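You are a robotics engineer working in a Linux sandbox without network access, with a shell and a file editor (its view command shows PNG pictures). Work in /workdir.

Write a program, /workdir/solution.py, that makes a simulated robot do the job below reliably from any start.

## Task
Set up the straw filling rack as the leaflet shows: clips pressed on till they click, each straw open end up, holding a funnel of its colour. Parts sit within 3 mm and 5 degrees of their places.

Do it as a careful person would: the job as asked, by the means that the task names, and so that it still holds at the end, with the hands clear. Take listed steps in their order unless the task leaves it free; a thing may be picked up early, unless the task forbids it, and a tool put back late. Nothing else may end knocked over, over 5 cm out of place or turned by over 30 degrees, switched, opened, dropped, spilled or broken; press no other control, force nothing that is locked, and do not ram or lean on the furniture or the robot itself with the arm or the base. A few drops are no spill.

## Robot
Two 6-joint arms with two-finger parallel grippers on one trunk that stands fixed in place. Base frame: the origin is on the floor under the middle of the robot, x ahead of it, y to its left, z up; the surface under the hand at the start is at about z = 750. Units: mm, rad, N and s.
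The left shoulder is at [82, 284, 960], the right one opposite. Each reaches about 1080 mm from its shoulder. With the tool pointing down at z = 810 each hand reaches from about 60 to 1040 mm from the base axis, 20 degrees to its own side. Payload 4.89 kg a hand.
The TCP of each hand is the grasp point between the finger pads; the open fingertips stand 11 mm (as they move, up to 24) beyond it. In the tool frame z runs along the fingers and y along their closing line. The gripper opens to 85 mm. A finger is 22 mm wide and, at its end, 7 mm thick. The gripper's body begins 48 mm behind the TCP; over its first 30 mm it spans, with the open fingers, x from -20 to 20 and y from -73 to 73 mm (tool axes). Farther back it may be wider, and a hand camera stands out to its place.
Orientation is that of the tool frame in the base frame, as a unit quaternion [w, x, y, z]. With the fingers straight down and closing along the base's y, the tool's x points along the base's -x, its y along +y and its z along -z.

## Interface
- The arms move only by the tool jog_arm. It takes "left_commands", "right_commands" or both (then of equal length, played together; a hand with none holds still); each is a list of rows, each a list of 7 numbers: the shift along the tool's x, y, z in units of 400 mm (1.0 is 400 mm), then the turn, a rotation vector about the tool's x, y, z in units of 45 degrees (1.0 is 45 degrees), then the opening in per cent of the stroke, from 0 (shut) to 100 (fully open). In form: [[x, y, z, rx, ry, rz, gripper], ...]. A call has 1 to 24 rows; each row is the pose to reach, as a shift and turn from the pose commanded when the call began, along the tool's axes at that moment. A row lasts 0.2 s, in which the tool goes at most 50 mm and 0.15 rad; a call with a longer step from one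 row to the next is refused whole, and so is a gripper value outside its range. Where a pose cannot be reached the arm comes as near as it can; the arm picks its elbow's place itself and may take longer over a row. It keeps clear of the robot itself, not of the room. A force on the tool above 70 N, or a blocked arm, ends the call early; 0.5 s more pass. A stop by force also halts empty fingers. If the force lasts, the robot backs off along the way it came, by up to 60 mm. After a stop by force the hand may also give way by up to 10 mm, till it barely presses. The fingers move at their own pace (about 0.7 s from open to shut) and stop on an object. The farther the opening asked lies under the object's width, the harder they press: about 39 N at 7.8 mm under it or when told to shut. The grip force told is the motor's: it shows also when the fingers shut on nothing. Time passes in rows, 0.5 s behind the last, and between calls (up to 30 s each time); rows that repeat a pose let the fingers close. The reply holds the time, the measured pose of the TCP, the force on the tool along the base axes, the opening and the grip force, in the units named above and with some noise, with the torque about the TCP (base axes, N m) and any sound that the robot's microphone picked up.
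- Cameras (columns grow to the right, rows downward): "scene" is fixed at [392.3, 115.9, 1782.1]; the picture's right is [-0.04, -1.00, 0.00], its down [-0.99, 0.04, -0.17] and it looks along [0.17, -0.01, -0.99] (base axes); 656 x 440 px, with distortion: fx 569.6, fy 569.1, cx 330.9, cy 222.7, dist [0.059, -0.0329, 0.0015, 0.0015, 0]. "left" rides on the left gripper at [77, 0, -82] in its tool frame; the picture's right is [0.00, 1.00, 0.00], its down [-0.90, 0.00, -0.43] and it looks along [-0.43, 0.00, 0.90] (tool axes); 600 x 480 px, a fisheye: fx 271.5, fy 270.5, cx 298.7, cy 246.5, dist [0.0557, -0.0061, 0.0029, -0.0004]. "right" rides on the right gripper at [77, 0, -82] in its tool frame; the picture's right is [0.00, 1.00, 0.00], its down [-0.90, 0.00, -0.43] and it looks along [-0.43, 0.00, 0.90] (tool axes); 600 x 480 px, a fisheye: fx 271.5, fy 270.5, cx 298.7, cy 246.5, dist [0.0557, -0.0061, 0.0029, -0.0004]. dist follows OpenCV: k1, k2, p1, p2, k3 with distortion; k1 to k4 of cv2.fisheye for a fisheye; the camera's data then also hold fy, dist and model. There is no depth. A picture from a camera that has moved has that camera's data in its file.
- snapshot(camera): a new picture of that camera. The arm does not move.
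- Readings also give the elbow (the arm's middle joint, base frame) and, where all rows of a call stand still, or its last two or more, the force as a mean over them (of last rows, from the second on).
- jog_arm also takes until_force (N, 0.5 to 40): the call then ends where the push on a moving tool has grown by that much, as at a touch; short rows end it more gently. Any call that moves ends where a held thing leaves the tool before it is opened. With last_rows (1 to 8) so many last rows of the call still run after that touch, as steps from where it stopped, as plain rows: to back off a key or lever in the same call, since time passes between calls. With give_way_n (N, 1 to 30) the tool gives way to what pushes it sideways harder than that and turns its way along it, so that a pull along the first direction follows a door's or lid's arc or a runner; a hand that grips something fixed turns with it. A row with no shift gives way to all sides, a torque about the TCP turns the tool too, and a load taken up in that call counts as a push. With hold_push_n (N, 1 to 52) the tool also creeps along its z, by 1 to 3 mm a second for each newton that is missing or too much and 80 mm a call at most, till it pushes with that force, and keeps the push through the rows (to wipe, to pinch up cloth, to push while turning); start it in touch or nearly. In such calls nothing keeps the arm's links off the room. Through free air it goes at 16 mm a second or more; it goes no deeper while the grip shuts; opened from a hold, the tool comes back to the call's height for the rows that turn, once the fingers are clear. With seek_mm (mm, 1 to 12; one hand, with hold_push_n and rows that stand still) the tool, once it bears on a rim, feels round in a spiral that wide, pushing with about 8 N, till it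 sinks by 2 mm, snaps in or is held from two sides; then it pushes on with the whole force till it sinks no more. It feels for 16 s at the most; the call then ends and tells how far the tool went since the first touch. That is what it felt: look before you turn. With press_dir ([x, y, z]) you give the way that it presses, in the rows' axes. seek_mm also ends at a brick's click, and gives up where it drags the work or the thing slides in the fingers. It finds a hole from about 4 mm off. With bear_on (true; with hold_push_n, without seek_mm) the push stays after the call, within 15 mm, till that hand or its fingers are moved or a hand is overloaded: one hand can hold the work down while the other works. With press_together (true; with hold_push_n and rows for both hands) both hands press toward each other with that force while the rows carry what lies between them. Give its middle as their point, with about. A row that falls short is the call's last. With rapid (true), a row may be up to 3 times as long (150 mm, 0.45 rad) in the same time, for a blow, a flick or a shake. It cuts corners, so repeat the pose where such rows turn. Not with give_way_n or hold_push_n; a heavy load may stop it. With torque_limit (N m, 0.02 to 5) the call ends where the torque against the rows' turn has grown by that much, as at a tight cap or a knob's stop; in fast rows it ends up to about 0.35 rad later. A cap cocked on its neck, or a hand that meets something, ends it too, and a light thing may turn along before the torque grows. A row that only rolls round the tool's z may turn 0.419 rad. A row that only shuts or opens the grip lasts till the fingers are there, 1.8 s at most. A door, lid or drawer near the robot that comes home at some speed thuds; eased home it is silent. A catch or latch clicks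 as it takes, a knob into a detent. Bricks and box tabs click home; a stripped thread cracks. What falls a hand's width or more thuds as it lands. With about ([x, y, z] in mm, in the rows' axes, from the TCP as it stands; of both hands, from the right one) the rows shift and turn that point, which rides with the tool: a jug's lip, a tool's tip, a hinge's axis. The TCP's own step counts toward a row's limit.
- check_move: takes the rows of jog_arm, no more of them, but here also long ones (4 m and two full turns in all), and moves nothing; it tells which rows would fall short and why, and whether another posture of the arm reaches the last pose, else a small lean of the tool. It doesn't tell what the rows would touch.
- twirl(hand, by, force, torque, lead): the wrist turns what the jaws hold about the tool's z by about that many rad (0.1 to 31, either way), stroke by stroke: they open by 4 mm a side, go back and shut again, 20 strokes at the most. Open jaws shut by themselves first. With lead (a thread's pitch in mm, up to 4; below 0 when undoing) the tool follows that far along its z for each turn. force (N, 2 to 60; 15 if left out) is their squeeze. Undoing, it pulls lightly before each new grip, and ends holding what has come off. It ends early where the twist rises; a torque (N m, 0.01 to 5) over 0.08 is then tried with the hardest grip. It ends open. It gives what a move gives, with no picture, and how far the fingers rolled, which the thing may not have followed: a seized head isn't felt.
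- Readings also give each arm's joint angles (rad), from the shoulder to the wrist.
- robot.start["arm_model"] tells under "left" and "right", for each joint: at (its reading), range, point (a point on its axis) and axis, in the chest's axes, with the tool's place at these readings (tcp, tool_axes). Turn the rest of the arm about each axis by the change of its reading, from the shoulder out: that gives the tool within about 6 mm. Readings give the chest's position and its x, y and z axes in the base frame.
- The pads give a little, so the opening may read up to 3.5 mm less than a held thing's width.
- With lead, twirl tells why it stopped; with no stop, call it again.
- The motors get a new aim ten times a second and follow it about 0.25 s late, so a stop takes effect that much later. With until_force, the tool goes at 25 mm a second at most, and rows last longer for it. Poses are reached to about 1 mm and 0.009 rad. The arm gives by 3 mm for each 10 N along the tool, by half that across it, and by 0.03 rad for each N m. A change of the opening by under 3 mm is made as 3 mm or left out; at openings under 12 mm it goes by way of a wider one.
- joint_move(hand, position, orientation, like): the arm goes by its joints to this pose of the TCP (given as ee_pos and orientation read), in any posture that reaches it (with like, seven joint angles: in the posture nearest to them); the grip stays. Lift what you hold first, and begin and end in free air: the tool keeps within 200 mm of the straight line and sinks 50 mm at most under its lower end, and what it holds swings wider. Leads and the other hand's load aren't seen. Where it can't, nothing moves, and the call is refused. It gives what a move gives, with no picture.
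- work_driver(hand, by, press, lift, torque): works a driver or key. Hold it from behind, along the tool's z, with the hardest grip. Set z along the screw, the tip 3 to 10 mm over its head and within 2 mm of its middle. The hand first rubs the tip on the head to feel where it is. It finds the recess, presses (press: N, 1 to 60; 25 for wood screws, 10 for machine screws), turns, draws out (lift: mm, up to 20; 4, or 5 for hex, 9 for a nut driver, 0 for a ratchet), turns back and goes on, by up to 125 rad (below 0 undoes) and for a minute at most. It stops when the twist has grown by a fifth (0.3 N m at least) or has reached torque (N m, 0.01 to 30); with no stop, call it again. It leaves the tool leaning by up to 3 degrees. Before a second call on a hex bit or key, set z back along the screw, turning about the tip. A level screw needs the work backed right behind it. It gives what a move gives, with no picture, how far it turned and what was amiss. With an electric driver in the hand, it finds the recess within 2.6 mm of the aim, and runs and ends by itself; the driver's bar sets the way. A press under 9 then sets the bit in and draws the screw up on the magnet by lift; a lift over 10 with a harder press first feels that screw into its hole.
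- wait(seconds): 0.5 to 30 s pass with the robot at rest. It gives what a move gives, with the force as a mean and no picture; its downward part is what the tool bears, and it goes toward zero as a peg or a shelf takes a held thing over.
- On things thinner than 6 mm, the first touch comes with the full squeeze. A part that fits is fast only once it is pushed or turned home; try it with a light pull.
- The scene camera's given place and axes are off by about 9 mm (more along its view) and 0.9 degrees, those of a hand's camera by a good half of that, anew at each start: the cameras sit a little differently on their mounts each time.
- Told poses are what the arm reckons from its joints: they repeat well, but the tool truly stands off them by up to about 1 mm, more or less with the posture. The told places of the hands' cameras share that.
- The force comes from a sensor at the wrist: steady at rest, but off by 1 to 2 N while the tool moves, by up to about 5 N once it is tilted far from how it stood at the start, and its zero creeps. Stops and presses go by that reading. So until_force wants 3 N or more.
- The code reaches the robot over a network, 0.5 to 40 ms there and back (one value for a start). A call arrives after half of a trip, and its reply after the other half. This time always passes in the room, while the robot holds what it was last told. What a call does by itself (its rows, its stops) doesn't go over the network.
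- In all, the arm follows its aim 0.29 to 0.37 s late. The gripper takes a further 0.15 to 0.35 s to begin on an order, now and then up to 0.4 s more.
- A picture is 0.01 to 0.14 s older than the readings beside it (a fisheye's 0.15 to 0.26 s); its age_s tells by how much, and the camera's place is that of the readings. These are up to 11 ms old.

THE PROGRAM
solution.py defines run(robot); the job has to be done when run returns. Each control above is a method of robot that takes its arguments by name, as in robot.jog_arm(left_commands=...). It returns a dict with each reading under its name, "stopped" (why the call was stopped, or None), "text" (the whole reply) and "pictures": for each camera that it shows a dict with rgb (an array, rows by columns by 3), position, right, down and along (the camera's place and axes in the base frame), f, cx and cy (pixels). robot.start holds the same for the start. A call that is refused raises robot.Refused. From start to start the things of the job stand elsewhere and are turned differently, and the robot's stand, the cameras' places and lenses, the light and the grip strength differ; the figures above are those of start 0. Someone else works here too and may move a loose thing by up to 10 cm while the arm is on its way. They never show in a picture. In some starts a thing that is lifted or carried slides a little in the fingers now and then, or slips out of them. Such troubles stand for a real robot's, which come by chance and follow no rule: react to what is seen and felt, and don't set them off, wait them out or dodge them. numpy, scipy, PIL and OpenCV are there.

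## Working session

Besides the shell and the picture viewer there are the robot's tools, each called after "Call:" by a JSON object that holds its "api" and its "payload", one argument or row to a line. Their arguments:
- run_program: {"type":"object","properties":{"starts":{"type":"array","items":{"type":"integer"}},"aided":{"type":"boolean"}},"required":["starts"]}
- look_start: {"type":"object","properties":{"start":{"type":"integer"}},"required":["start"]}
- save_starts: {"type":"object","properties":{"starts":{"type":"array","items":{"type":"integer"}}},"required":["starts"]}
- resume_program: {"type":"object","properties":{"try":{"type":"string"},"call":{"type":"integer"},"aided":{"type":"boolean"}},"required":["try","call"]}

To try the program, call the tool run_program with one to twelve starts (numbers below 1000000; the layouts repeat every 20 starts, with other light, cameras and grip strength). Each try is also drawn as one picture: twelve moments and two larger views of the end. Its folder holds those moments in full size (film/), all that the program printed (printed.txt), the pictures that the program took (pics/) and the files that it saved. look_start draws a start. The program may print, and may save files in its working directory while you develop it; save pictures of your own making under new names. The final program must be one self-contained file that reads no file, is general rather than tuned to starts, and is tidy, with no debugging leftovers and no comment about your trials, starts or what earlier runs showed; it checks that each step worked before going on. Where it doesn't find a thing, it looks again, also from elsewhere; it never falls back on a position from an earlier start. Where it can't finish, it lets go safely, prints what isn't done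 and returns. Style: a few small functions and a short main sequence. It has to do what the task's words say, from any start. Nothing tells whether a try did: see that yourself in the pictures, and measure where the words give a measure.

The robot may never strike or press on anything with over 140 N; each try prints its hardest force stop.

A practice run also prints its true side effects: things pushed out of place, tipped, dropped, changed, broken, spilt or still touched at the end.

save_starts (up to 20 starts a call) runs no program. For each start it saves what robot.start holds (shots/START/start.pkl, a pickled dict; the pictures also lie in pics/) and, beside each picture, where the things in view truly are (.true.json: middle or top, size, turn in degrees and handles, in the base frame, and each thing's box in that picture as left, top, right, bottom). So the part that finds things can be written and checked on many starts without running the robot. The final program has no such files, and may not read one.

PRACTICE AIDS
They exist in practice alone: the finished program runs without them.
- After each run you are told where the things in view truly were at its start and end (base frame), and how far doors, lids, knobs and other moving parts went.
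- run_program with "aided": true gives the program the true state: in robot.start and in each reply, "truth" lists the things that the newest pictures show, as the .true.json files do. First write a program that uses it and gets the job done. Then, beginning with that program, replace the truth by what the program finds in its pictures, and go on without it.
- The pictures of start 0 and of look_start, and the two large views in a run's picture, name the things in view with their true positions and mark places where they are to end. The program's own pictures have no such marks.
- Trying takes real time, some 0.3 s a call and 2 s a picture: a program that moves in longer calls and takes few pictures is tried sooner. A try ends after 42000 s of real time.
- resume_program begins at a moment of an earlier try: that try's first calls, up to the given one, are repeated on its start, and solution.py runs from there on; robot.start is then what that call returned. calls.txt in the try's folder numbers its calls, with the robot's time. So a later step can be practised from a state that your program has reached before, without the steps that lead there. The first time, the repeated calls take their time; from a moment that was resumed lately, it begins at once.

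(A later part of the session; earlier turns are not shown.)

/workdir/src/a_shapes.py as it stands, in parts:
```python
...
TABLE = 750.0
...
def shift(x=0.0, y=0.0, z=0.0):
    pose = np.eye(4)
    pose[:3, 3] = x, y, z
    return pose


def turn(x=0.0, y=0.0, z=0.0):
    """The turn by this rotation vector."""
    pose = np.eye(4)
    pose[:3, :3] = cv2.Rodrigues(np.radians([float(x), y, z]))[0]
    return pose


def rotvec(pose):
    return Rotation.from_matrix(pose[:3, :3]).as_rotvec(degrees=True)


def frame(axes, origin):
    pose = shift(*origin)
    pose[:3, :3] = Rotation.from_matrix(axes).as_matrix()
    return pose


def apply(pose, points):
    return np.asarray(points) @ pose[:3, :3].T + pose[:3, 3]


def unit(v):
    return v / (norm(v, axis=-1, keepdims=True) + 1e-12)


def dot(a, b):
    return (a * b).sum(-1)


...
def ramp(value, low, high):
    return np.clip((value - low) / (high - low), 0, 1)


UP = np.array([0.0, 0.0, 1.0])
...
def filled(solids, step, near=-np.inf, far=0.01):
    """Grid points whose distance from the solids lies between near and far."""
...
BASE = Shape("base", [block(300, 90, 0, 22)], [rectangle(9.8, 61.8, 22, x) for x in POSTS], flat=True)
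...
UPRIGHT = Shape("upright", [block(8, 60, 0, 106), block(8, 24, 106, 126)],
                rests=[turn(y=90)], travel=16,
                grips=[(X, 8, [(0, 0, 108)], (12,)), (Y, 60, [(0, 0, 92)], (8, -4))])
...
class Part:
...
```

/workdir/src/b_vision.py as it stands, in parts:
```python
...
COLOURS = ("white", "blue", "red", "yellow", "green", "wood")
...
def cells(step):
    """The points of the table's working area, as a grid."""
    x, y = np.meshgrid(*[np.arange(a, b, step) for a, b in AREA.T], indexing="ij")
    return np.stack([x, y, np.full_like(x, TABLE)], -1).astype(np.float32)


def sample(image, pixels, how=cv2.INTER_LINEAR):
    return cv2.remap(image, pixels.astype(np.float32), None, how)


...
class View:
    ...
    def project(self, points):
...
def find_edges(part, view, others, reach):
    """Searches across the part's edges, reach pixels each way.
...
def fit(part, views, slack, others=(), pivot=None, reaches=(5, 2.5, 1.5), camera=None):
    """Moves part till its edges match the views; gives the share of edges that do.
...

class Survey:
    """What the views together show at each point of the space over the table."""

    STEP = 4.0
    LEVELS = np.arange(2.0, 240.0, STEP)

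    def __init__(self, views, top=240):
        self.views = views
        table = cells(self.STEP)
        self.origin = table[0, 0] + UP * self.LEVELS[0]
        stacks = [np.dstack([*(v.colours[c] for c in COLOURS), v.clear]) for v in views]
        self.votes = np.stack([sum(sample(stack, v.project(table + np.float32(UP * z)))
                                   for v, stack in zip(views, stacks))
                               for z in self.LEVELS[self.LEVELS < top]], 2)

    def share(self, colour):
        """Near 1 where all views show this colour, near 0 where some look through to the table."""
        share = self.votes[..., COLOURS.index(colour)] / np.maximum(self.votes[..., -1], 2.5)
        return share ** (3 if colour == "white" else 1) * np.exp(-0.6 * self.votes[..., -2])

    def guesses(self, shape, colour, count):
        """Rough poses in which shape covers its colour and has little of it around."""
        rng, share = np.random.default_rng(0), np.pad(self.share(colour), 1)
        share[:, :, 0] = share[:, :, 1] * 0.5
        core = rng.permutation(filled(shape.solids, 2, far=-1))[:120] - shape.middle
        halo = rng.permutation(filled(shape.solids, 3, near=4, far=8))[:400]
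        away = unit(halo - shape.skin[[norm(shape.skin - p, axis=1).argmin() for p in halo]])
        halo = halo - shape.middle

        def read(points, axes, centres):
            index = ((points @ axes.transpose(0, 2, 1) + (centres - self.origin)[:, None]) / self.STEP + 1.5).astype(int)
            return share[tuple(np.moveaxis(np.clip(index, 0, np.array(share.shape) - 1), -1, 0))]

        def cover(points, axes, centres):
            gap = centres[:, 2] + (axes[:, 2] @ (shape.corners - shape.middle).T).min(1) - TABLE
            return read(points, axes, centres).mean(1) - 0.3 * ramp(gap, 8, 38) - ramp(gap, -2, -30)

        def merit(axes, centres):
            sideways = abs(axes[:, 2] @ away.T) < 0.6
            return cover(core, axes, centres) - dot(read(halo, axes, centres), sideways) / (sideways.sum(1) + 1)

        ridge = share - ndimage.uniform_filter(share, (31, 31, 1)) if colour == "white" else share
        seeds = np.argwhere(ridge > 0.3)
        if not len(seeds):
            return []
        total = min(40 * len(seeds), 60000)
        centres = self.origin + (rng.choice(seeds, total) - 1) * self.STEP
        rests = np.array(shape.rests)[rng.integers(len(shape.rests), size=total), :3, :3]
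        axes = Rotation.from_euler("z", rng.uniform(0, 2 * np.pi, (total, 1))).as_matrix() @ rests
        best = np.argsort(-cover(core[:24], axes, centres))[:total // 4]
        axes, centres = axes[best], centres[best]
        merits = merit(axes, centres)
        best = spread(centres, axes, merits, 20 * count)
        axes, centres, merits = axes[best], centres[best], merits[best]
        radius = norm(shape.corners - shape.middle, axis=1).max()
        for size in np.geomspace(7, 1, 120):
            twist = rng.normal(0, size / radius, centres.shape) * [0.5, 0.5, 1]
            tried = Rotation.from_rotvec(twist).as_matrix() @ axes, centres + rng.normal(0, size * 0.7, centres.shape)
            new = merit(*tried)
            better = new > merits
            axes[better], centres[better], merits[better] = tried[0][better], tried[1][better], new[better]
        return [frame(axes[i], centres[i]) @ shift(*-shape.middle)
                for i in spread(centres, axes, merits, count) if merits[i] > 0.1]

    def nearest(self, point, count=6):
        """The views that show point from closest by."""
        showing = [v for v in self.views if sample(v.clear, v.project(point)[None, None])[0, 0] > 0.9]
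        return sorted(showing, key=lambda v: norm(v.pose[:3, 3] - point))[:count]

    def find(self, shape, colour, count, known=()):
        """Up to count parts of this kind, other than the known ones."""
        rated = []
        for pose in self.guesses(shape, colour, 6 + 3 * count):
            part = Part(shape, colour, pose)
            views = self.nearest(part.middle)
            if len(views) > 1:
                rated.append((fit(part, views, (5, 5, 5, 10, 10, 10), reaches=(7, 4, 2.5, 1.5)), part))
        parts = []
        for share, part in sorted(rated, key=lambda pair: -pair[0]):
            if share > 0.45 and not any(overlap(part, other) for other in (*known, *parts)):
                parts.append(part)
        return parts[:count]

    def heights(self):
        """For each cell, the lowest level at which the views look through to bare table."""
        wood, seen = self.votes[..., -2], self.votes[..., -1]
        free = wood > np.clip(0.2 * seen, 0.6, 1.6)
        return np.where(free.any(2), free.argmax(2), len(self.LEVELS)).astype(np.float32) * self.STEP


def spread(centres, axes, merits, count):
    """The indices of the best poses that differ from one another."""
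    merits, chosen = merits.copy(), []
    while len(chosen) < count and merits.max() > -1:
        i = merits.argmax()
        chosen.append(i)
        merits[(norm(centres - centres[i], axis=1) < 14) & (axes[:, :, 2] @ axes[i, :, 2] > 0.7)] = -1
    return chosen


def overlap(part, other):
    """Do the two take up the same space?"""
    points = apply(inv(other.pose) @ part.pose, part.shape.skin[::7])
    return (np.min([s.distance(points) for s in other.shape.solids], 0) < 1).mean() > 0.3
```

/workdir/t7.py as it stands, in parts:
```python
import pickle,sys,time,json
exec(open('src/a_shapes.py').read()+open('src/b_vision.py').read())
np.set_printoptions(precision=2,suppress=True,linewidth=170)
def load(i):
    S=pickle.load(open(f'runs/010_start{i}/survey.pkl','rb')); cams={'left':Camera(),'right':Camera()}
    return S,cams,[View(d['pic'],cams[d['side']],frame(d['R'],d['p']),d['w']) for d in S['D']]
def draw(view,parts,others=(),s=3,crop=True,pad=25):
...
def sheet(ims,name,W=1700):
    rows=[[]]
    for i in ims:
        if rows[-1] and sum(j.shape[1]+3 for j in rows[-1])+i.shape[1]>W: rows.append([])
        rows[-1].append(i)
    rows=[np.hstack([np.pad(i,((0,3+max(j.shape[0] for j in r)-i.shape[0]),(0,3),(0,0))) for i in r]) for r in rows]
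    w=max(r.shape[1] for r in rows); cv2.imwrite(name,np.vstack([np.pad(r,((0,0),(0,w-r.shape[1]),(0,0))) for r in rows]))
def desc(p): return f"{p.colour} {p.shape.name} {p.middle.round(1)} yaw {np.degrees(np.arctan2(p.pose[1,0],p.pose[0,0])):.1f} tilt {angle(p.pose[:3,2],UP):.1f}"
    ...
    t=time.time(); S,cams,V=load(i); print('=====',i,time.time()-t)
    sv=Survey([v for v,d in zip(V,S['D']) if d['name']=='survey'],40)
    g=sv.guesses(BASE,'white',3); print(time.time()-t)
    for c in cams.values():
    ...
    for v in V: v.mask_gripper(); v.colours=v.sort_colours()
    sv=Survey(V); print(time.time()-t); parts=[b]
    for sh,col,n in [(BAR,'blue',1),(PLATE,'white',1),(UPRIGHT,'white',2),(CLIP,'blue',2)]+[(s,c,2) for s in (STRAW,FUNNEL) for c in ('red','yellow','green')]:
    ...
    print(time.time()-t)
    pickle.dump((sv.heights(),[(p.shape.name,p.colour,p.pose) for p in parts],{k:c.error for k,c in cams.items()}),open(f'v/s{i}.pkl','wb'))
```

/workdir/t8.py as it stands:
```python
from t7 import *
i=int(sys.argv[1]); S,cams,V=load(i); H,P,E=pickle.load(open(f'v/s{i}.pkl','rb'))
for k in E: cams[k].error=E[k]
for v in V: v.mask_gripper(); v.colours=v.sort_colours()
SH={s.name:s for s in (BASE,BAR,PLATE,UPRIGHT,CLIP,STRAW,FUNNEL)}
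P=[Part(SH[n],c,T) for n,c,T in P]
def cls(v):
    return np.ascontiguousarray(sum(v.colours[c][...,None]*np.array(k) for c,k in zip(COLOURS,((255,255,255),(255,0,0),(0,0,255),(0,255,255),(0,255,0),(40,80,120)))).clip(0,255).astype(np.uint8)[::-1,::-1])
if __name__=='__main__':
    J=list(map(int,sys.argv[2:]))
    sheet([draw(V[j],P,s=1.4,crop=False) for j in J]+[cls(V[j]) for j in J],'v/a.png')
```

View /workdir/v/a.png

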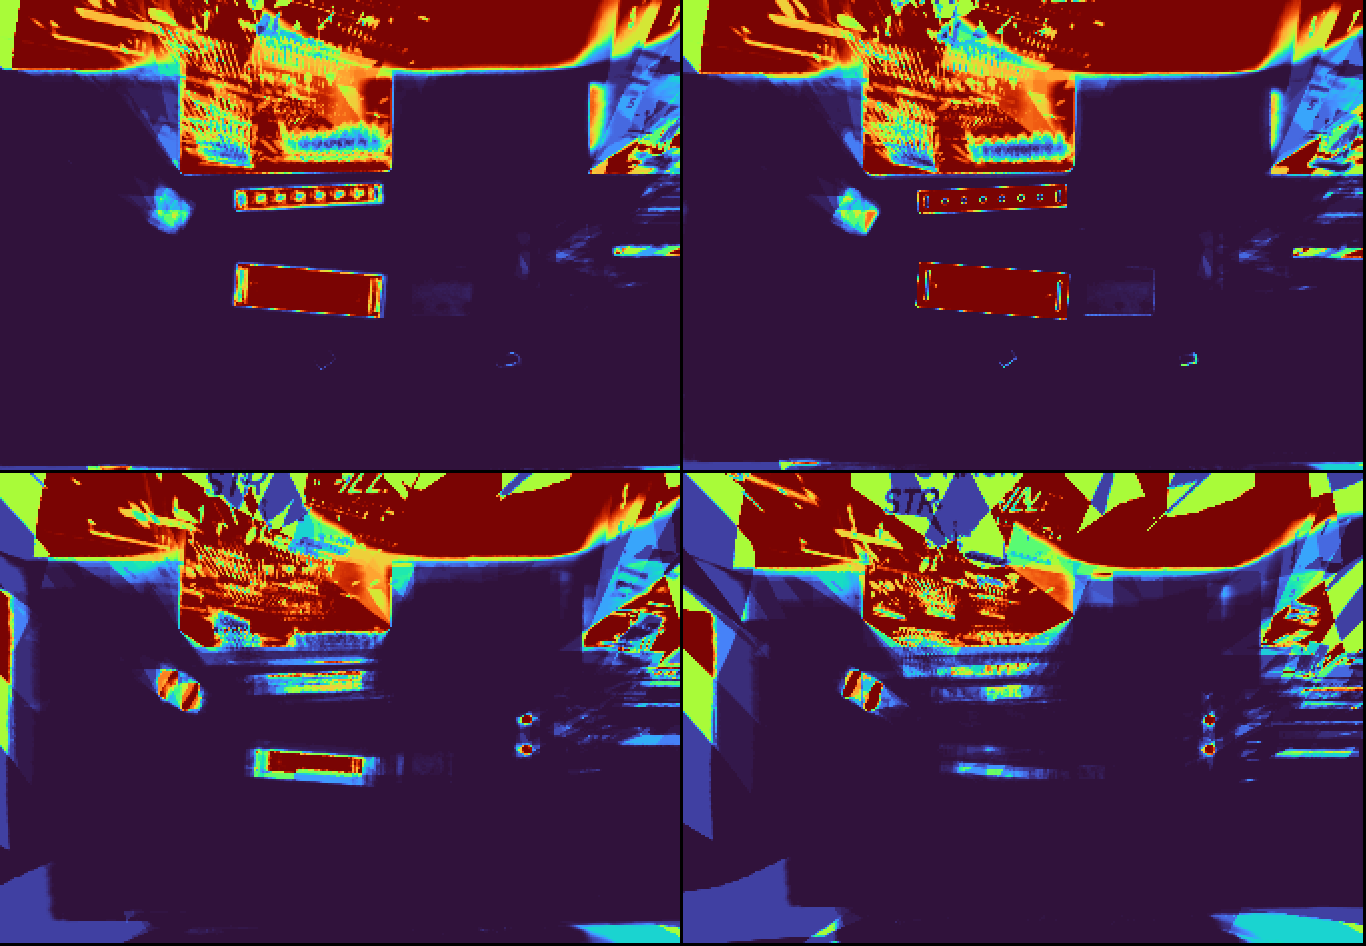

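```bash
cd /workdir && python3 - <<'E'
s=open('src/b_vision.py').read()
a=s.index('class Survey:'); b=s.index('def spread(')
s=s[:a]+'''class Survey:
    """What the views together show at each point of the space over the table."""

    STEP = 4.0
    LEVELS = np.arange(2.0, 240.0, STEP)

    def __init__(self, views, top=240):
        self.views = views
        table = cells(self.STEP)
        self.origin = table[0, 0] + UP * self.LEVELS[0]
        stacks = [np.dstack([*(v.colours[c] for c in COLOURS), v.clear]) for v in views]
        self.votes = np.stack([sum(sample(stack, v.project(table + np.float32(UP * z)))
                                   for v, stack in zip(views, stacks))
                               for z in self.LEVELS[self.LEVELS < top]], 2)
        free = self.votes[..., -2] > np.clip(0.2 * self.votes[..., -1], 0.6, 1.6)
        self.heights = np.where(free.any(2), free.argmax(2), len(self.LEVELS)) * self.STEP

    def presence(self, colour):
        """Near 1 where all views show this colour, near 0 where some look through to the table."""
        share = self.votes[..., COLOURS.index(colour)] / np.maximum(self.votes[..., -1], 2.5)
        return share ** (3 if colour == "white" else 1) * np.exp(-0.6 * self.votes[..., -2])

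    def guesses(self, shape, colour, rest, count):
        """Rough poses, with their merits, in which shape covers its colour and has little of it around."""
        rng, presence = np.random.default_rng(0), np.pad(self.presence(colour), 1)
        presence[:, :, 0] = presence[:, :, 1] * 0.5
        core = rng.permutation(filled(shape.solids, 2, far=-1))[:120] - shape.middle
        halo = rng.permutation(filled(shape.solids, 3, near=4, far=8))[:400]
        away = unit(halo - shape.skin[[norm(shape.skin - p, axis=1).argmin() for p in halo]])
        halo, corners = halo - shape.middle, shape.corners - shape.middle

        def read(points, axes, centres):
            index = ((points @ axes.transpose(0, 2, 1) + (centres - self.origin)[:, None]) / self.STEP + 1.5).astype(int)
            return presence[tuple(np.moveaxis(np.clip(index, 0, np.array(presence.shape) - 1), -1, 0))]

        def cover(points, axes, centres):
            gap = centres[:, 2] + (axes[:, 2] @ corners.T).min(1) - TABLE
            return read(points, axes, centres).mean(1) - 0.4 * ramp(gap, 8, 38) - ramp(gap, -2, -30)

        def merit(axes, centres):
            sideways = abs(axes[:, 2] @ away.T) < 0.6
            return cover(core, axes, centres) - dot(read(halo, axes, centres), sideways) / (sideways.sum(1) + 1)

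        seeds = self.origin + (np.argwhere(presence > ndimage.uniform_filter(presence, (41, 41, 1)) + 0.3) - 1) * self.STEP
        if not len(seeds):
            return []
        odds = np.where(abs(seeds[:, 2] + apply(rest, corners)[:, 2].min() - TABLE - 7) < 11, 1, 0.03)
        total = min(40 * len(seeds), 150000)
        centres = rng.choice(seeds, total, p=odds / odds.sum())
        axes = Rotation.from_euler("z", rng.uniform(0, 2 * np.pi, (total, 1))).as_matrix() @ rest[:3, :3]
        best = np.argsort(-cover(core[:24], axes, centres))[:15000]
        axes, centres = axes[best], centres[best]
        merits = merit(axes, centres)
        best = spread(centres, merits, 25 * count)
        axes, centres, merits = axes[best], centres[best], merits[best]
        for size in np.geomspace(7, 1, 120):
            twist = rng.normal(0, min(size / norm(corners, axis=1).max(), 0.1), centres.shape) * [0.5, 0.5, 1]
            tried = Rotation.from_rotvec(twist).as_matrix() @ axes, centres + rng.normal(0, size * 0.7, centres.shape)
            new = merit(*tried)
            better = (new > merits) & (tried[0][:, 2] @ rest[2, :3] > 0.8)
            axes[better], centres[better], merits[better] = tried[0][better], tried[1][better], new[better]
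        return [(merits[i], frame(axes[i], centres[i]) @ shift(*-shape.middle))
                for i in spread(centres, merits, count) if merits[i] > 0.1]

    def nearest(self, point, count=6):
        """The views that show point from closest by."""
        showing = [v for v in self.views if sample(v.clear, v.project(point)[None, None])[0, 0] > 0.9]
        return sorted(showing, key=lambda v: norm(v.pose[:3, 3] - point))[:count]

    def find(self, shape, colour, count, known=()):
        """Up to count parts of this kind, other than the known ones."""
        rated = []
        for rest in shape.rests:
            for merit, pose in self.guesses(shape, colour, rest, 6):
                part = Part(shape, colour, pose)
                views = self.nearest(part.middle)
                share = fit(part, views, (5, 5, 5, 10, 10, 10), known, reaches=(7, 4, 2.5, 1.5)) if len(views) > 1 else 0
                if share > 0.4:
                    rated.append((share + merit, part))
        parts = []
        for _, part in sorted(rated, key=lambda pair: -pair[0]):
            if not any(overlap(part, other) for other in (*known, *parts)):
                parts.append(part)
        return parts[:count]


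def spread(centres, merits, count):
    """The indices of the best poses that lie apart."""
    merits, chosen = merits.copy(), []
    while len(chosen) < count and merits.max() > -1:
        chosen.append(merits.argmax())
        merits[norm(centres - centres[chosen[-1]], axis=1) < 14] = -1
    return chosen


'''+s[s.index('def overlap('):]
open('src/b_vision.py','w').write(s)
t=open('t7.py').read()
t=t.replace("g=sv.guesses(BASE,'white',3); print(time.time()-t)","g=[x[1] for x in sv.guesses(BASE,'white',np.eye(4),3)]").replace("sv.heights()","sv.heights").replace("sv=Survey(V); print(time.time()-t);","sv=Survey(V);")
open('t7.py','w').write(t)
E
(python3 t7.py 1 2 10 11 > v/o1.txt &  python3 t7.py 12 15 18 > v/o2.txt; wait); cat v/o1.txt v/o2.txt | grep -v 'straw  0..* \[ \?-\?[01]\..*| 0... \[ \?-\?[01]\.' | grep -v 'base\|clip' 
```

```text
===== 1 0.6808762550354004
blue well bar  0.89 [ 0.3 -0.   0.3] t0.6 next 0.34
white guide plate  0.98 [-0.9 -0.6  0.6] t0.6 next 0.38
white upright  0.80 [0.1 0.6 0.4] t0.3 | 0.41 [1116.  586.  760.] t94.9 next 0.38
red funnel  0.76 [-1.4 -0.1  0.2] t1.0 | 0.65 [-0.2  0.3 -0. ] t2.2 next 0.00
yellow funnel  0.67 [-0.4  0.3  1.5] t0.9 | 0.64 [-0.1 -0.   1.4] t0.3 next 0.00
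green funnel  0.80 [ 739. -176.  760.] t69.5 | 0.72 [-0.2 -0.4 -1. ] t2.2 next 0.00
34.7208309173584
===== 2 0.671903133392334
blue well bar  0.93 [-0.4  1.1  0.6] t3.4 next 0.27
white guide plate  0.99 [-0.   1.4  0.4] t0.3 next 0.44
white upright MISSING 0.85 [-0.5  0.8  0.6] t0.5 next 0.37
red funnel  0.71 [0.2 0.2 0.6] t1.3 | 0.64 [-0.1  1.1  0.2] t1.5 next 0.00
yellow funnel  0.69 [-0.8  1.2 -0. ] t1.4 | 0.65 [-0.4  1.4  0.1] t1.2 next 0.00
green funnel  0.77 [0.6 0.8 0.1] t1.4 | 0.68 [559. -81. 772.] t1.1 next 0.06
34.98826622962952
===== 10 0.5558254718780518
blue well bar  0.98 [0.4 0.  0.6] t0.7 next 0.00
white guide plate  1.00 [0.7 0.6 1. ] t1.0 next 0.00
white upright  0.42 [932. 685. 757.] t85.9 | 0.46 [ 850. -636.  808.] t18.1 next 0.40
red funnel  0.69 [0.4 0.4 0.7] t0.3 | 0.68 [-0.3 -0.4  0.8] t0.4 next 0.00
yellow funnel  0.67 [ 1.  -0.1  1.1] t68.0 | 0.67 [-0.3 -0.5  1.4] t1.1 next 0.00
green funnel  0.72 [ 678. -261.  771.] t0.6 | 0.69 [0.3 0.3 1.7] t0.9 next 0.00
34.51767563819885
===== 11 0.5308153629302979
blue well bar  0.75 [-0.2  0.3  4.1] t0.6 next 0.34
white guide plate  0.90 [-0.5  0.4  4. ] t0.7 next 0.44
white upright  0.49 [1065.  690.  751.] t91.8 | 0.50 [1047. -198.  818.] t8.2 next 0.56
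red funnel  0.64 [1.7 1.1 0.7] t1.1 | 0.53 [ 1.1 -0.6  1.7] t1.9 next 0.00
yellow funnel  0.62 [ 1.9  0.1 -0.1] t2.1 | 0.58 [ 2.  -1.   1.2] t1.6 next 0.00
green funnel  0.50 [712. -34. 770.] t2.0 | 0.52 [ 1.6 -0.6  0.7] t1.2 next 0.00
29.950573921203613
===== 12 0.6881861686706543
blue well bar  0.82 [-1.   0.8 -0.3] t6.1 next 0.33
white guide plate  0.81 [-0.4  1.3 -0.7] t0.2 next 0.38
white upright  0.71 [-0.8 -0.4 -0.1] t1.3 | 0.43 [854. 353. 812.] t10.8 next 0.37
red funnel  0.75 [ 0.3  1.4 -0.4] t0.5 | 0.72 [ 0.2 -0.1  0.1] t1.5 next 0.00
yellow funnel  0.71 [-0.8 -0.1  0.9] t0.7 | 0.55 [ 0.2  0.3 -0.1] t1.5 next 0.00
green funnel  0.74 [-0.1  1.2  0.3] t0.6 | 0.69 [ 664. -152.  772.] t0.7 next 0.00
35.38391852378845
===== 15 0.6651778221130371
blue well bar  0.97 [-0.3 -0.3  1.2] t2.7 next 0.00
white guide plate  0.99 [ 0.6 -0.   1.5] t0.6 next 0.45
white upright MISSING  next 0.38
red funnel  0.77 [ 1.  -0.   0.6] t0.2 | 0.74 [-0.4 -0.2  1.5] t1.4 next 0.00
yellow funnel  0.77 [-0.6 -0.2  1.8] t2.6 | 0.62 [1.  0.8 1.9] t1.7 next 0.00
green funnel  0.74 [903. -68. 770.] t0.8 | 0.68 [ 0.7 -0.5  1.7] t70.5 next 0.15
34.91610288619995
===== 18 0.5740745067596436
blue well bar  0.90 [0.7 0.2 0.6] t0.4 next 0.40
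white guide plate  0.98 [ 0.9 -0.5  0.5] t0.3 next 0.44
white upright  0.41 [1129. -448.  748.] t96.6 | 0.41 [928. 184. 820.] t18.2 next 0.38
red funnel  0.73 [0.2 0.6 0.9] t2.2 | 0.73 [-0.1  0.6  1.1] t1.2 next 0.00
yellow funnel  0.68 [-0.8  0.5  1.6] t1.6 | 0.68 [-0.4  0.8  1.3] t0.5 next 0.00
green funnel  0.74 [-0.4 -0.1  0.5] t1.3 | 0.76 [ 898. -317.  771.] t1.4 next 0.00
35.40665292739868
```

```bash
cd /workdir && python3 - <<'E'
s=open('src/b_vision.py').read()
s=s.replace("def __init__(self, views, top=240):","def __init__(self, views):").replace("for z in self.LEVELS[self.LEVELS < top]], 2)","for z in self.LEVELS], 2)")
s=s.replace('''len(self.LEVELS)) * self.STEP
''','''len(self.LEVELS)) * self.STEP
        self.in_the_open = ndimage.uniform_filter(free.any(2) * 1.0, 15) > 0.75
''')
s=s.replace('''        rng, presence = np.random.default_rng(0), np.pad(self.presence(colour), 1)
''','''        rng, presence = np.random.default_rng(0), self.presence(colour)
        seeds = self.origin + np.argwhere(presence * self.in_the_open[..., None] > 0.35) * self.STEP
        if not len(seeds):
            return []
        presence = np.pad(presence, 1)
''')
a=s.index("        seeds = self.origin + (np.argwhere(presence >"); b=s.index("        odds = ")
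s=s[:a]+s[b:]
open('src/b_vision.py','w').write(s)
t=open('t7.py').read()
t=t.replace("=='survey'],40)","=='survey'])")
open('t7.py','w').write(t)
E
cat > t9.py <<'E'
from t8 import *
sv=Survey(V)
U=[np.array(t['centre']) for t in S['truth'] if 'upright' in t['name']]
for m,g in sv.guesses(UPRIGHT,'white',np.eye(4),5):
    p=Part(UPRIGHT,'white',g); e=min(norm(u-p.middle) for u in U); d=desc(p)
    r=fit(p,sv.nearest(p.middle),(5,5,5,10,10,10),reaches=(7,4,2.5,1.5))
    print(i,round(m,2),d,round(e,1),'->',round(r,2),round(min(norm(u-p.middle) for u in U),1))
E
(for i in 1 2 10 11; do python3 t9.py $i; done > v/o1.txt &  for i in 12 15 18; do python3 t9.py $i; done > v/o2.txt; wait); cat v/o1.txt v/o2.txt
```

```text
1 0.68 white upright [796.8 334.8 825.1] yaw 85.6 tilt 7.2 5.3 -> 0.8 0.7
1 0.68 white upright [807.9 386.7 821. ] yaw 89.8 tilt 7.5 7.2 -> 0.76 0.7
1 0.41 white upright [851.2 715.4 822.6] yaw 89.4 tilt 6.4 334.2 -> 0.21 338.2
1 0.4 white upright [945.5 326.6 811.9] yaw -90.7 tilt 1.8 147.9 -> 0.38 157.0
1 0.38 white upright [884.8 715.  823. ] yaw 89.6 tilt 1.6 340.5 -> 0.21 344.3
2 0.61 white upright [828.1 327.9 827. ] yaw 75.9 tilt 10.3 7.0 -> 0.84 1.1
2 0.57 white upright [1135.5 -222.9  820.4] yaw 0.2 tilt 0.8 631.8 -> 0.0 631.9
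2 0.55 white upright [1135.5 -247.3  820.8] yaw 0.2 tilt 3.4 653.2 -> 0.03 648.3
2 0.54 white upright [1135.  -202.3  823. ] yaw 0.1 tilt 4.1 613.7 -> 0.05 607.9
2 0.53 white upright [1136.1 -437.5  824.5] yaw -179.9 tilt 5.1 826.1 -> 0.15 825.9
10 0.56 white upright [661.3 254.2 824.2] yaw -95.8 tilt 7.2 4.5 -> 0.79 1.2
10 0.5 white upright [669.2 304.2 821. ] yaw 83.5 tilt 0.5 1.3 -> 0.78 1.5
10 0.48 white upright [797.8 226.  812.4] yaw 178.8 tilt 0.8 141.0 -> 0.36 142.5
10 0.48 white upright [202.2 548.6 822.1] yaw 179.9 tilt 10.3 526.5 -> 0.1 520.8
10 0.45 white upright [201.6 567.7 822.9] yaw 178.8 tilt 4.5 536.2 -> 0.11 533.2
11 0.47 white upright [992.7 196.7 818.8] yaw 119.1 tilt 14.9 107.5 -> 0.37 106.3
11 0.46 white upright [898.7 268.1 821.3] yaw 74.4 tilt 2.1 2.3 -> 0.59 1.8
11 0.45 white upright [888.8 218.5 822.4] yaw 78.4 tilt 6.7 3.6 -> 0.53 2.1
11 0.44 white upright [980.7 184.8 820.9] yaw 132.6 tilt 16.0 99.5 -> 0.23 96.8
11 0.34 white upright [965.7  63.8 814.4] yaw 2.7 tilt 23.9 175.4 -> 0.27 175.0
12 0.47 white upright [796. 296. 812.] yaw 178.7 tilt 0.0 114.3 -> 0.31 113.6
12 0.46 white upright [689.2 336.8 822.4] yaw 62.9 tilt 3.1 2.8 -> 0.71 0.9
12 0.46 white upright [795.6 158.2 817.9] yaw 179.8 tilt 8.8 208.6 -> 0.28 209.4
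12 0.44 white upright [717.4 380.7 823.8] yaw -126.5 tilt 6.8 4.5 -> 0.73 1.1
12 0.43 white upright [867.8 715.7 822.5] yaw 90.1 tilt 0.3 367.9 -> 0.16 373.4
15 0.57 white upright [1135.8 -178.5  822.3] yaw -0.5 tilt 2.2 635.8 -> 0.15 618.6
15 0.55 white upright [1135.4 -153.9  822.9] yaw -0.2 tilt 5.7 613.8 -> 0.09 615.9
15 0.54 white upright [850.  388.2 822.3] yaw -64.6 tilt 2.5 2.6 -> 0.8 1.4
15 0.54 white upright [1135.9 -118.8  817.2] yaw 0.3 tilt 6.8 583.2 -> 0.1 580.4
15 0.54 white upright [1136.  -207.4  820.9] yaw -0.5 tilt 1.5 661.9 -> 0.09 661.8
18 0.34 white upright [905.6 144.4 812.5] yaw -178.0 tilt 0.4 153.3 -> 0.26 151.4
18 0.33 white upright [922.7 172.9 812.9] yaw 150.5 tilt 7.2 150.4 -> 0.27 145.9
18 0.32 white upright [605.6  57.5 813. ] yaw -164.7 tilt 12.2 265.9 -> 0.11 264.3
18 0.31 white upright [ 925.  -205.7  814.4] yaw 62.1 tilt 9.0 471.8 -> 0.36 474.8
18 0.28 white upright [1112.5  370.2  814.7] yaw 99.9 tilt 1.3 340.9 -> 0.14 349.8
```

```bash
cd /workdir && sed -i 's/presence = np.pad(presence, 1)$/presence = np.pad(presence, 1, "edge")/' src/b_vision.py && cat > t10.py <<'E'
from t8 import *
sv=Survey(V)
sh=sv.presence('white')
ims=[]
for t in S['truth']:
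    if 'upright' in t['name']:
        c=t['centre']; p=Part(UPRIGHT,'white',shift(c[0],c[1],757)@turn(z=t['yaw']))
        vs=sv.nearest(p.middle)
        pts=apply(p.pose,filled(UPRIGHT.solids,2,far=-1)); idx=((pts-sv.origin)/4+.5).astype(int)
        print('core',sh[tuple(idx.T)].mean(), sv.votes[tuple(idx.T)].mean(0),sv.in_the_open[tuple(idx.T[:2])].mean())
        print(fit(p,vs,(5,5,5,10,10,10),reaches=(7,4,2.5,1.5)),desc(p)); ims.append(p)
f=lambda a: cv2.resize(cv2.applyColorMap((a*255).clip(0,255).astype(np.uint8),cv2.COLORMAP_TURBO)[::-1,::-1],None,fx=1.5,fy=1.5,interpolation=0)
sheet([draw(v,ims,s=2) for v in vs]+[f(sh[:,:,k]) for k in (15,25)]+[f(sv.heights/240)],'v/a.png')
E
python3 t10.py 18
```

```text
core 0.60211056 [6.31 0.   0.   0.   0.   0.   8.79] 1.0
0.8141176470588235 white upright [779.5 295.2 819.4] yaw -75.3 tilt 0.1
core 0.63478804 [6.92 0.   0.   0.   0.   0.   9.09] 1.0
0.7876631079478055 white upright [791.7 247.  819.6] yaw -74.9 tilt 0.3
```

View /workdir/v/a.png

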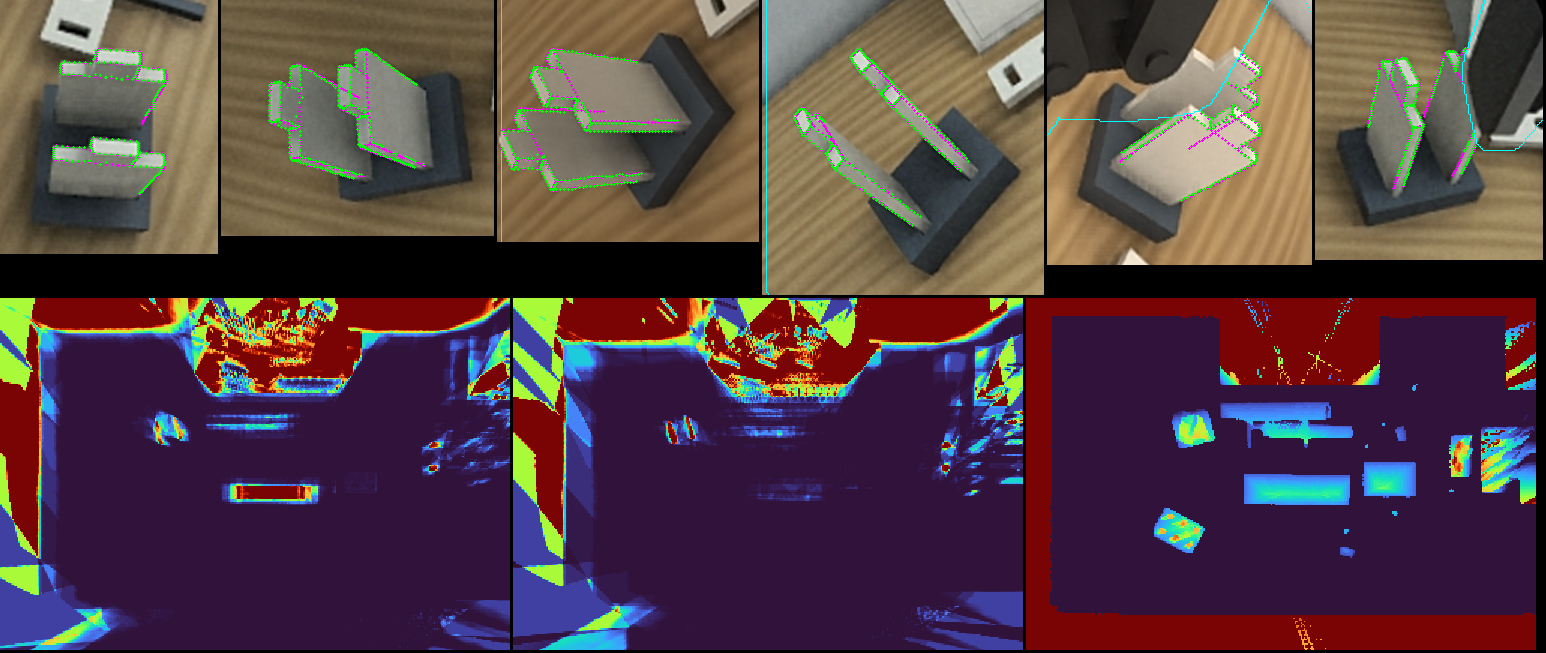

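```bash
cd /workdir && python3 - <<'E'
s=open('src/b_vision.py').read()
s=s.replace('''        return share ** (3 if colour == "white" else 1) * np.exp(-0.6 * self.votes[..., -2])
''','''        if colour == "white":                               # walls and leaflet are white too
            share = share ** 2.5 * (self.LEVELS < self.heights[..., None] + 26)
        return share * np.exp(-0.6 * self.votes[..., -2])
''')
a=s.index("        def cover("); b=s.index("        odds = ")
s=s[:a]+'''        def merit(axes, centres, points=400):
            gap = centres[:, 2] + (axes[:, 2] @ corners.T).min(1) - TABLE
            sideways = abs(axes[:, 2] @ away[:points].T) < 0.6
            around = dot(read(halo[:points], axes, centres), sideways) / (sideways.sum(1) + 0.1)
            return read(core[:points], axes, centres).mean(1) - around - 0.4 * ramp(gap, 8, 38) - ramp(gap, -2, -30)

'''+s[b:]
a=s.index("        best = np.argsort(-cover"); b=s.index("        for size in np.geomspace")
s=s[:a]+'''        best = spread(centres, merit(axes, centres, 30), 25 * count)
        axes, centres = axes[best], centres[best]
        merits = merit(axes, centres)
'''+s[b:]
s=s.replace("150000","80000")
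open('src/b_vision.py','w').write(s)
E
sed -i 's/np.eye(4),5)/np.eye(4),3)/' t9.py
(for i in 1 2 10 11; do python3 t9.py $i; done > v/o1.txt &  for i in 12 15 18; do python3 t9.py $i; done > v/o2.txt; wait); cat v/o1.txt v/o2.txt
```

```text
1 0.69 white upright [800.4 333.9 824.7] yaw -94.2 tilt 4.2 5.4 -> 0.8 0.7
1 0.69 white upright [810.5 386.6 824.8] yaw 88.8 tilt 6.4 10.8 -> 0.77 0.8
1 0.48 white upright [907.2 273.4 812.9] yaw 178.8 tilt 2.1 125.6 -> 0.32 122.8
2 0.61 white upright [827.3 327.  824.6] yaw -106.0 tilt 6.3 5.0 -> 0.85 1.1
2 0.52 white upright [843.6 381.7 824.5] yaw 85.9 tilt 8.3 7.2 -> 0.76 0.8
2 0.48 white upright [676.4  85.7 819. ] yaw 1.6 tilt 12.7 286.7 -> 0.09 292.4
10 0.62 white upright [658.7 254.7 822.9] yaw -98.3 tilt 3.4 3.1 -> 0.79 1.2
10 0.57 white upright [668.9 304.  826.2] yaw 80.9 tilt 11.8 6.2 -> 0.77 1.5
10 0.51 white upright [796.  218.1 815. ] yaw 178.7 tilt 7.7 141.0 -> 0.31 143.7
11 0.5 white upright [899.6 267.8 825. ] yaw 72.1 tilt 6.1 5.5 -> 0.6 1.8
11 0.49 white upright [887.8 219.  823.5] yaw 78.9 tilt 8.3 4.0 -> 0.53 2.0
11 0.48 white upright [ 847.4 -442.9  824.2] yaw 33.0 tilt 7.9 665.1 -> 0.27 666.7
12 0.53 white upright [796.4 296.5 812.1] yaw 179.8 tilt 0.6 114.5 -> 0.3 113.1
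12 0.48 white upright [799.6 282.9 813.5] yaw -179.6 tilt 4.8 122.8 -> 0.29 119.9
12 0.48 white upright [797.7 163.5 814.7] yaw 2.4 tilt 0.9 205.2 -> 0.3 206.5
15 0.56 white upright [849.5 388.3 826.4] yaw 115.9 tilt 13.3 6.5 -> 0.8 1.4
15 0.54 white upright [824.7 434.8 823.3] yaw 114.3 tilt 6.2 4.7 -> 0.81 1.0
15 0.52 white upright [1141.6 -112.   818.9] yaw -90.3 tilt 3.2 580.2 -> 0.07 586.6
18 0.52 white upright [794.9 247.6 823.3] yaw 105.4 tilt 4.9 4.5 -> 0.79 0.5
18 0.45 white upright [783.7 296.3 824.4] yaw 101.3 tilt 9.5 5.9 -> 0.82 0.8
18 0.43 white upright [ 932.5 -207.8  814.5] yaw 59.4 tilt 12.0 476.1 -> 0.3 478.4
```

```bash
cd /workdir && python3 - <<'E'
s=open('src/b_vision.py').read()
s=s.replace("free.any(2) * 1.0, 15) > 0.75","free.any(2) * 1.0, 15) > 0.55")
s=s.replace('''        rng, presence = np.random.default_rng(0), self.presence(colour)
        seeds = self.origin + np.argwhere(presence * self.in_the_open[..., None] > 0.35) * self.STEP
''','''        rng, presence = np.random.default_rng(0), np.where(self.in_the_open[..., None], self.presence(colour), -1)
        seeds = self.origin + np.argwhere(presence > 0.35) * self.STEP
''')
s=s.replace('np.pad(presence, 1, "edge")','np.pad(presence, 1, constant_values=-1)')
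s=s.replace("around = dot(read(halo[:points], axes, centres), sideways)","around = dot(abs(read(halo[:points], axes, centres)), sideways)")
s=s.replace('''        """The views that show point from closest by."""
        showing = [v for v in self.views if sample(v.clear, v.project(point)[None, None])[0, 0] > 0.9]
        return sorted(showing, key=lambda v: norm(v.pose[:3, 3] - point))[:count]
''','''        """The views that show point from closest by, all of one camera if that has enough."""
        showing = [v for v in self.views if sample(v.clear, v.project(point)[None, None])[0, 0] > 0.9]
        showing.sort(key=lambda v: norm(v.pose[:3, 3] - point))
        same = [v for v in showing if v.camera is showing[0].camera]
        return (same if len(same) > 3 else showing)[:count]
''')
s=s.replace("self.guesses(shape, colour, rest, 6)",'self.guesses(shape, colour, rest, 16 if colour == "white" else 6)')
open('src/b_vision.py','w').write(s)
E
(for i in 1 2 10 11; do python3 t9.py $i; done > v/o1.txt &  for i in 12 15 18; do python3 t9.py $i; done > v/o2.txt; wait); cat v/o1.txt v/o2.txt | awk '{print $1,$2,$(NF-1),$NF}' | paste - - -
python3 - <<'E'
import pickle,json,glob,numpy as np
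S=pickle.load(open('runs/010_start2/survey.pkl','rb'))
print(S['model']['left'])
for i in range(20):
    T={}
    for f in glob.glob(f'shots/{i}/pics/*.true.json'):
        j=json.load(open(f)); j=j if isinstance(j,list) else j.get('things',j)
        for t in j: T[(t['name'],tuple(t['centre']))]=t
    b=[t for t in T.values() if 'base' in t['name']][0]
    st=np.mean([t['centre'] for t in T.values() if 'straw' in t['name']],0)
    print(i,b['centre'][:2],b['yaw'],st.round()[:2],end=' | ')
E
```

```text
1 0.72 0.76 0.9	1 0.7 0.84 0.6	1 0.47 0.33 124.0
2 0.61 0.86 0.7	2 0.51 0.8 0.7	2 0.47 0.13 301.6
10 0.63 0.75 2.0	10 0.55 0.73 1.8	10 0.52 0.44 142.9
11 0.52 0.65 4.2	11 0.49 0.26 668.1	11 0.45 0.33 12.1
12 0.5 0.23 117.2	12 0.47 0.31 207.9	12 0.47 0.33 194.6
15 0.55 0.81 1.0	15 0.55 0.85 0.4	15 0.43 0.38 881.5
18 0.53 0.41 4.9	18 0.43 0.31 474.7	18 0.43 0.82 0.5
{'at': [-0.01309, -0.04939, 0.0, 1.81497, 1.76592, 1.57062, -0.01309], 'range': [[-2.96706, 2.96706], [-1.65806, 1.95477], [0.0, 0.0], [0.03491, 2.86234], [-1.15192, 4.76475], [-2.96706, 2.96706], [-3.05433, 3.05433]], 'point': [[60.0, 420.0, 0.0], [61.8, 282.0, 0.0], [61.8, 282.0, 0.0], [39.1, 412.7, 424.5], [423.7, 417.8, 348.6], [425.3, 290.8, 348.6], [525.4, 292.1, 248.6]], 'axis': [[0.0, 0.0, -1.0], [-0.0131, 0.9999, 0.0], [0.0, 0.0, 0.0], [-0.0131, 0.9999, 0.0], [0.0131, -0.9999, 0.0], [0.9999, 0.0131, 0.0003], [-0.0003, 0.0001, 1.0]], 'slides': [False, False, False, False, False, False, False], 'tcp': [525.4, 292.1, 106.6], 'tool_axes': [[-1.0, 0.0, -0.0003], [0.0, 1.0, -0.0001], [0.0003, -0.0001, -1.0]]}
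0 [550.0, 127.0] -88.0 [517. 357.] | 1 [596.0, 103.0] 107.0 [572. 372.] | 2 [701.0, 96.0] -91.0 [630. 352.] | 3 [616.0, -29.0] -91.0 [606. 224.] | 4 [549.0, 202.0] -89.0 [480. 442.] | 5 [638.0, 30.0] -92.0 [628. 335.] | 6 [573.0, 62.0] -24.0 [640. 341.] | 7 [595.0, 146.0] -116.0 [600. 431.] | 8 [496.0, 267.0] -171.0 [551. 436.] | 9 [462.0, -4.0] -2.0 [538. 237.] | 10 [431.0, 139.0] 171.0 [460. 294.] | 11 [649.0, 75.0] -172.0 [731. 268.] | 12 [557.0, 99.0] -95.0 [460. 364.] | 13 [518.0, 144.0] -15.0 [546. 323.] | 14 [763.0, 30.0] -89.0 [624. 170.] | 15 [645.0, 138.0] -86.0 [661. 378.] | 16 [490.0, 129.0] -18.0 [547. 353.] | 17 [604.0, 15.0] -41.0 [698. 312.] | 18 [625.0, -3.0] -91.0 [518. 310.] | 19 [586.0, 70.0] 78.0 [661. 366.] | 
```

```bash
cd /workdir && python3 - <<'E'
s=open('src/b_vision.py').read()
s=s.replace('''            return read(core[:points], axes, centres).mean(1) - around - 0.4 * ramp(gap, 8, 38) - ramp(gap, -2, -30)
''','''            unlikely = 0.4 * ramp(gap, 6, 30) + ramp(gap, -2, -30) + 0.4 * norm(axes[:, 2] - rest[2, :3], axis=1)
            return read(core[:points], axes, centres).mean(1) - around - unlikely
''')
s=s.replace("better = (new > merits) & (tried[0][:, 2] @ rest[2, :3] > 0.8)","better = new > merits")
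s=s.replace("reaches=(7, 4, 2.5, 1.5)) if len","reaches=(8, 6, 4, 2.5, 1.5)) if len")
open('src/b_vision.py','w').write(s)
E
(python3 t7.py 1 2 10 11 > v/o1.txt &  python3 t7.py 12 15 18 > v/o2.txt; wait); cat v/o1.txt v/o2.txt | grep -v '\(straw\|funnel\)  0.[6-9]. \[ \?-\?[012]\..*| 0.[5-9]. \[ \?-\?[012]\.' | grep -v 'base\|clip\|green fun' 
```

```text
===== 1 0.6914534568786621
blue well bar  0.92 [ 0.1 -0.1 -0.1] t0.1 next 0.00
white guide plate  0.99 [-0.7 -0.9 -0.4] t0.5 next 0.00
white upright  0.84 [ 0.   0.1 -0.5] t0.2 | 0.77 [-0.1  0.4  0.8] t0.4 next 0.50
49.93557810783386
===== 2 0.6214790344238281
blue well bar  0.90 [-0.1  1.2  0.9] t1.6 next 0.00
white guide plate  0.94 [-0.4  1.5  1.6] t0.2 next 0.00
white upright  0.86 [-0.3  0.6  0. ] t0.5 | 0.80 [-0.6  0.3  0.2] t0.3 next 0.51
red straw  0.58 [-0.2  0.7  0.3] t0.7 | 0.64 [-0.3  0.4  0.2] t0.2 next 0.21
52.193442821502686
===== 10 0.6158862113952637
blue well bar  0.97 [0.4 0.4 0.9] t1.2 next 0.00
white guide plate  1.00 [0.5 0.8 1.1] t0.9 next 0.00
white upright  0.75 [-0.1 -0.9  1.8] t0.3 | 0.73 [0.2 0.3 1.7] t0.1 next 0.46
52.34127616882324
===== 11 0.593069314956665
blue well bar  0.87 [1.  1.3 1.4] t0.9 next 0.00
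white guide plate  0.98 [ 0.3 -0.6  3.4] t0.6 next 0.00
white upright  0.64 [-0.4 -1.5  4. ] t1.1 | 0.46 [937.  39. 756.] t93.9 next 0.66
red straw  0.55 [-1.7 -5.4  5.1] t0.5 | 0.49 [-1.6 -3.1  5.1] t0.9 next 0.57
yellow funnel  0.71 [1.4 0.8 0.4] t2.4 | 0.48 [ 1.8 -2.1  0.8] t2.8 next 0.22
47.08239436149597
===== 12 0.6890950202941895
blue well bar  0.90 [-0.5  0.2  0.6] t6.2 next 0.00
white guide plate  0.99 [-0.5  1.5 -1.5] t0.3 next 0.00
white upright  0.85 [ 0.4 -0.   0.1] t0.3 | 0.79 [ 0.5 -0.1  0. ] t0.2 next 0.52
53.039766788482666
===== 15 0.7128291130065918
blue well bar  0.93 [-0.3 -0.2  1.3] t2.3 next 0.00
white guide plate  0.99 [0.7 0.2 1.6] t0.8 next 0.00
white upright  0.85 [-0.  -0.4 -0. ] t0.8 | 0.81 [ 0.6 -0.7  0.3] t0.7 next 0.60
red straw  0.58 [ 0.9 -0.5 -0.1] t0.5 | 0.62 [ 1.1  0.2 -0. ] t0.3 next 0.19
52.51681685447693
===== 18 0.6920082569122314
blue well bar  0.90 [0.4 0.3 0.6] t0.1 next 0.00
white guide plate  0.99 [ 0.7 -0.6  1.8] t0.4 next 0.00
white upright  0.79 [0.  0.2 0.4] t0.2 | 0.55 [837. 136. 758.] t87.1 next 0.82
53.75884532928467
```

Call:
{"api": "look_start", "payload": {
  "start": 10
}}

```text
time: 0.0
left_ee_pos: [526.3, 192.7, 1098.9]
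left_orientation: [0.001, 0.0, 1.0, 0.0]
left_ft_force: [0.0, 0.0, 0.0]
left_torque: [0.0, 0.0, 0.0]
left_grip_width: 85.1
left_gripper_force: 0.0
left_joint angles: [0.192, 0.026, 0.0, 1.656, 1.684, 1.571, 0.192]
left_elbow: [69.9, 410.9, 1384.8]
right_ee_pos: [476.0, -296.4, 1092.5]
right_orientation: [0.0, 0.0, 1.0, 0.0]
right_ft_force: [0.0, 0.0, 0.0]
right_torque: [0.0, 0.0, 0.0]
right_grip_width: 85.1
right_gripper_force: 0.0
right_joint angles: [-0.024, -0.182, 0.0, 1.864, 1.682, 1.571, -0.026]
right_elbow: [-16.9, -410.9, 1378.1]
chest position: [0.0, -0.0, 960.1]
chest axes: [[1.0, 0.0, 0.0], [0.0, 1.0, 0.0], [0.0, 0.0, 1.0]]
pictures: runs/011_start10/pics/000_scene.png, runs/011_start10/pics/000_right.png, runs/011_start10/pics/000_left.png
```

View /workdir/runs/011_start10/pics/000_scene.png

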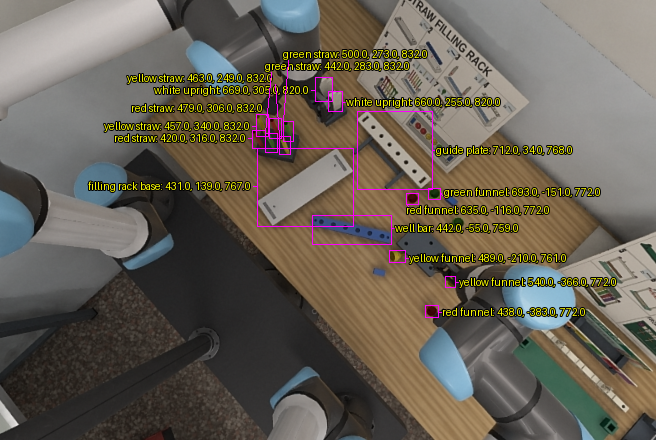

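```bash
cd /workdir && cat > t11.py <<'E'
from t8 import *
# per-view residual of base
b=P[0]
for c in cams.values():
  vs=[v for v in V if v.camera is c]
  print(fit(b,vs,(10,10,1,.1,.1,5),reaches=(4,2.5,1.5),camera=c),desc(b),c.error[:3,3],rotvec(c.error), {k:np.round(vs[0].lens[k],3) for k in ('f','fy','cx','cy','dist')})
  for v in vs:
    pt,n,f,N=find_edges(b,v,[],2.5); e=dot(f-v.project(pt),n)
    q=Part(BASE,'white',b.pose.copy()); r=fit(q,[v],(5,5,5,.01,.01,2))
    print(v.tool[:3,3].round(),N,len(e),np.round([np.median(e),np.median(abs(e-np.median(e)))],2) if len(e) else '',q.middle-b.middle,round(r,2))
E
python3 t11.py 11
```

```text
0.9852752880921894 white base [648.   74.1 760.2] yaw 7.8 tilt 0.1 [  3.71  -3.28 -10.65] [-0.1  -0.16  0.37] {'f': np.float64(271.5), 'fy': np.float64(270.5), 'cx': np.float64(298.7), 'cy': np.float64(246.5), 'dist': array([ 0.06, -0.01,  0.  , -0.  ])}
[ 460.   60. 1050.] 364 364 [0.28 0.13] [-0.33 -0.12 -0.67] 1.0
[ 800.   61. 1060.] 252 252 [0.35 0.12] [-0.36 -0.15  3.88] 1.0
[ 819.  300. 1061.] 346 346 [0.26 0.19] [ 0.31 -0.22  0.12] 1.0
[ 620.  371. 1050.] 364 364 [0.25 0.08] [-0.11 -0.09 -0.1 ] 0.99
[ 460.  300. 1040.] 364 364 [0.31 0.13] [-0.38  0.48  0.6 ] 0.99
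[652.  79. 982.] 342 342 [0.31 0.16] [0.24 0.19 0.27] 0.98
[565. 159. 993.] 364 364 [0.27 0.13] [-0.13  0.04  0.25] 0.91
[677.  91. 971.] 364 364 [0.35 0.11] [0.21 0.06 0.16] 0.99
[660.  15. 974.] 364 364 [0.32 0.14] [-0.12 -0.14  0.24] 1.0
0.9631855747558227 white base [648.4  75.8 758.7] yaw 7.9 tilt 0.2 [4.81 2.17 1.55] [ 0.1  -0.21 -0.18] {'f': np.float64(271.5), 'fy': np.float64(270.5), 'cx': np.float64(298.7), 'cy': np.float64(246.5), 'dist': array([ 0.06, -0.01,  0.  , -0.  ])}
[ 460.  -60. 1050.] 286 286 [0.28 0.21] [-0.35  0.22  0.25] 1.0
[ 801.  -62. 1061.] 250 250 [0.49 0.54] [ 1.23 -0.47  3.77] 1.0
[ 820. -300. 1059.] 278 278 [0.27 0.15] [ 0.29 -0.28  0.3 ] 0.98
[ 621. -372. 1050.] 364 364 [0.24 0.1 ] [-0.13  0.08 -0.27] 1.0
[ 460. -299. 1040.] 116 111 [0.04 0.19] [ 0.48 -3.28  4.04] 0.95
[653.  70. 982.] 318 318 [0.33 0.08] [0.08 0.01 0.08] 1.0
[564.  -9. 993.] 364 364 [0.2  0.16] [ 0.22 -0.05 -0.24] 0.99
[677.  59. 970.] 327 326 [0.3  0.08] [-0.21 -0.1  -0.12] 1.0
[660. 135. 975.] 359 357 [0.25 0.1 ] [ 0.04 -0.21 -0.34] 0.98
```

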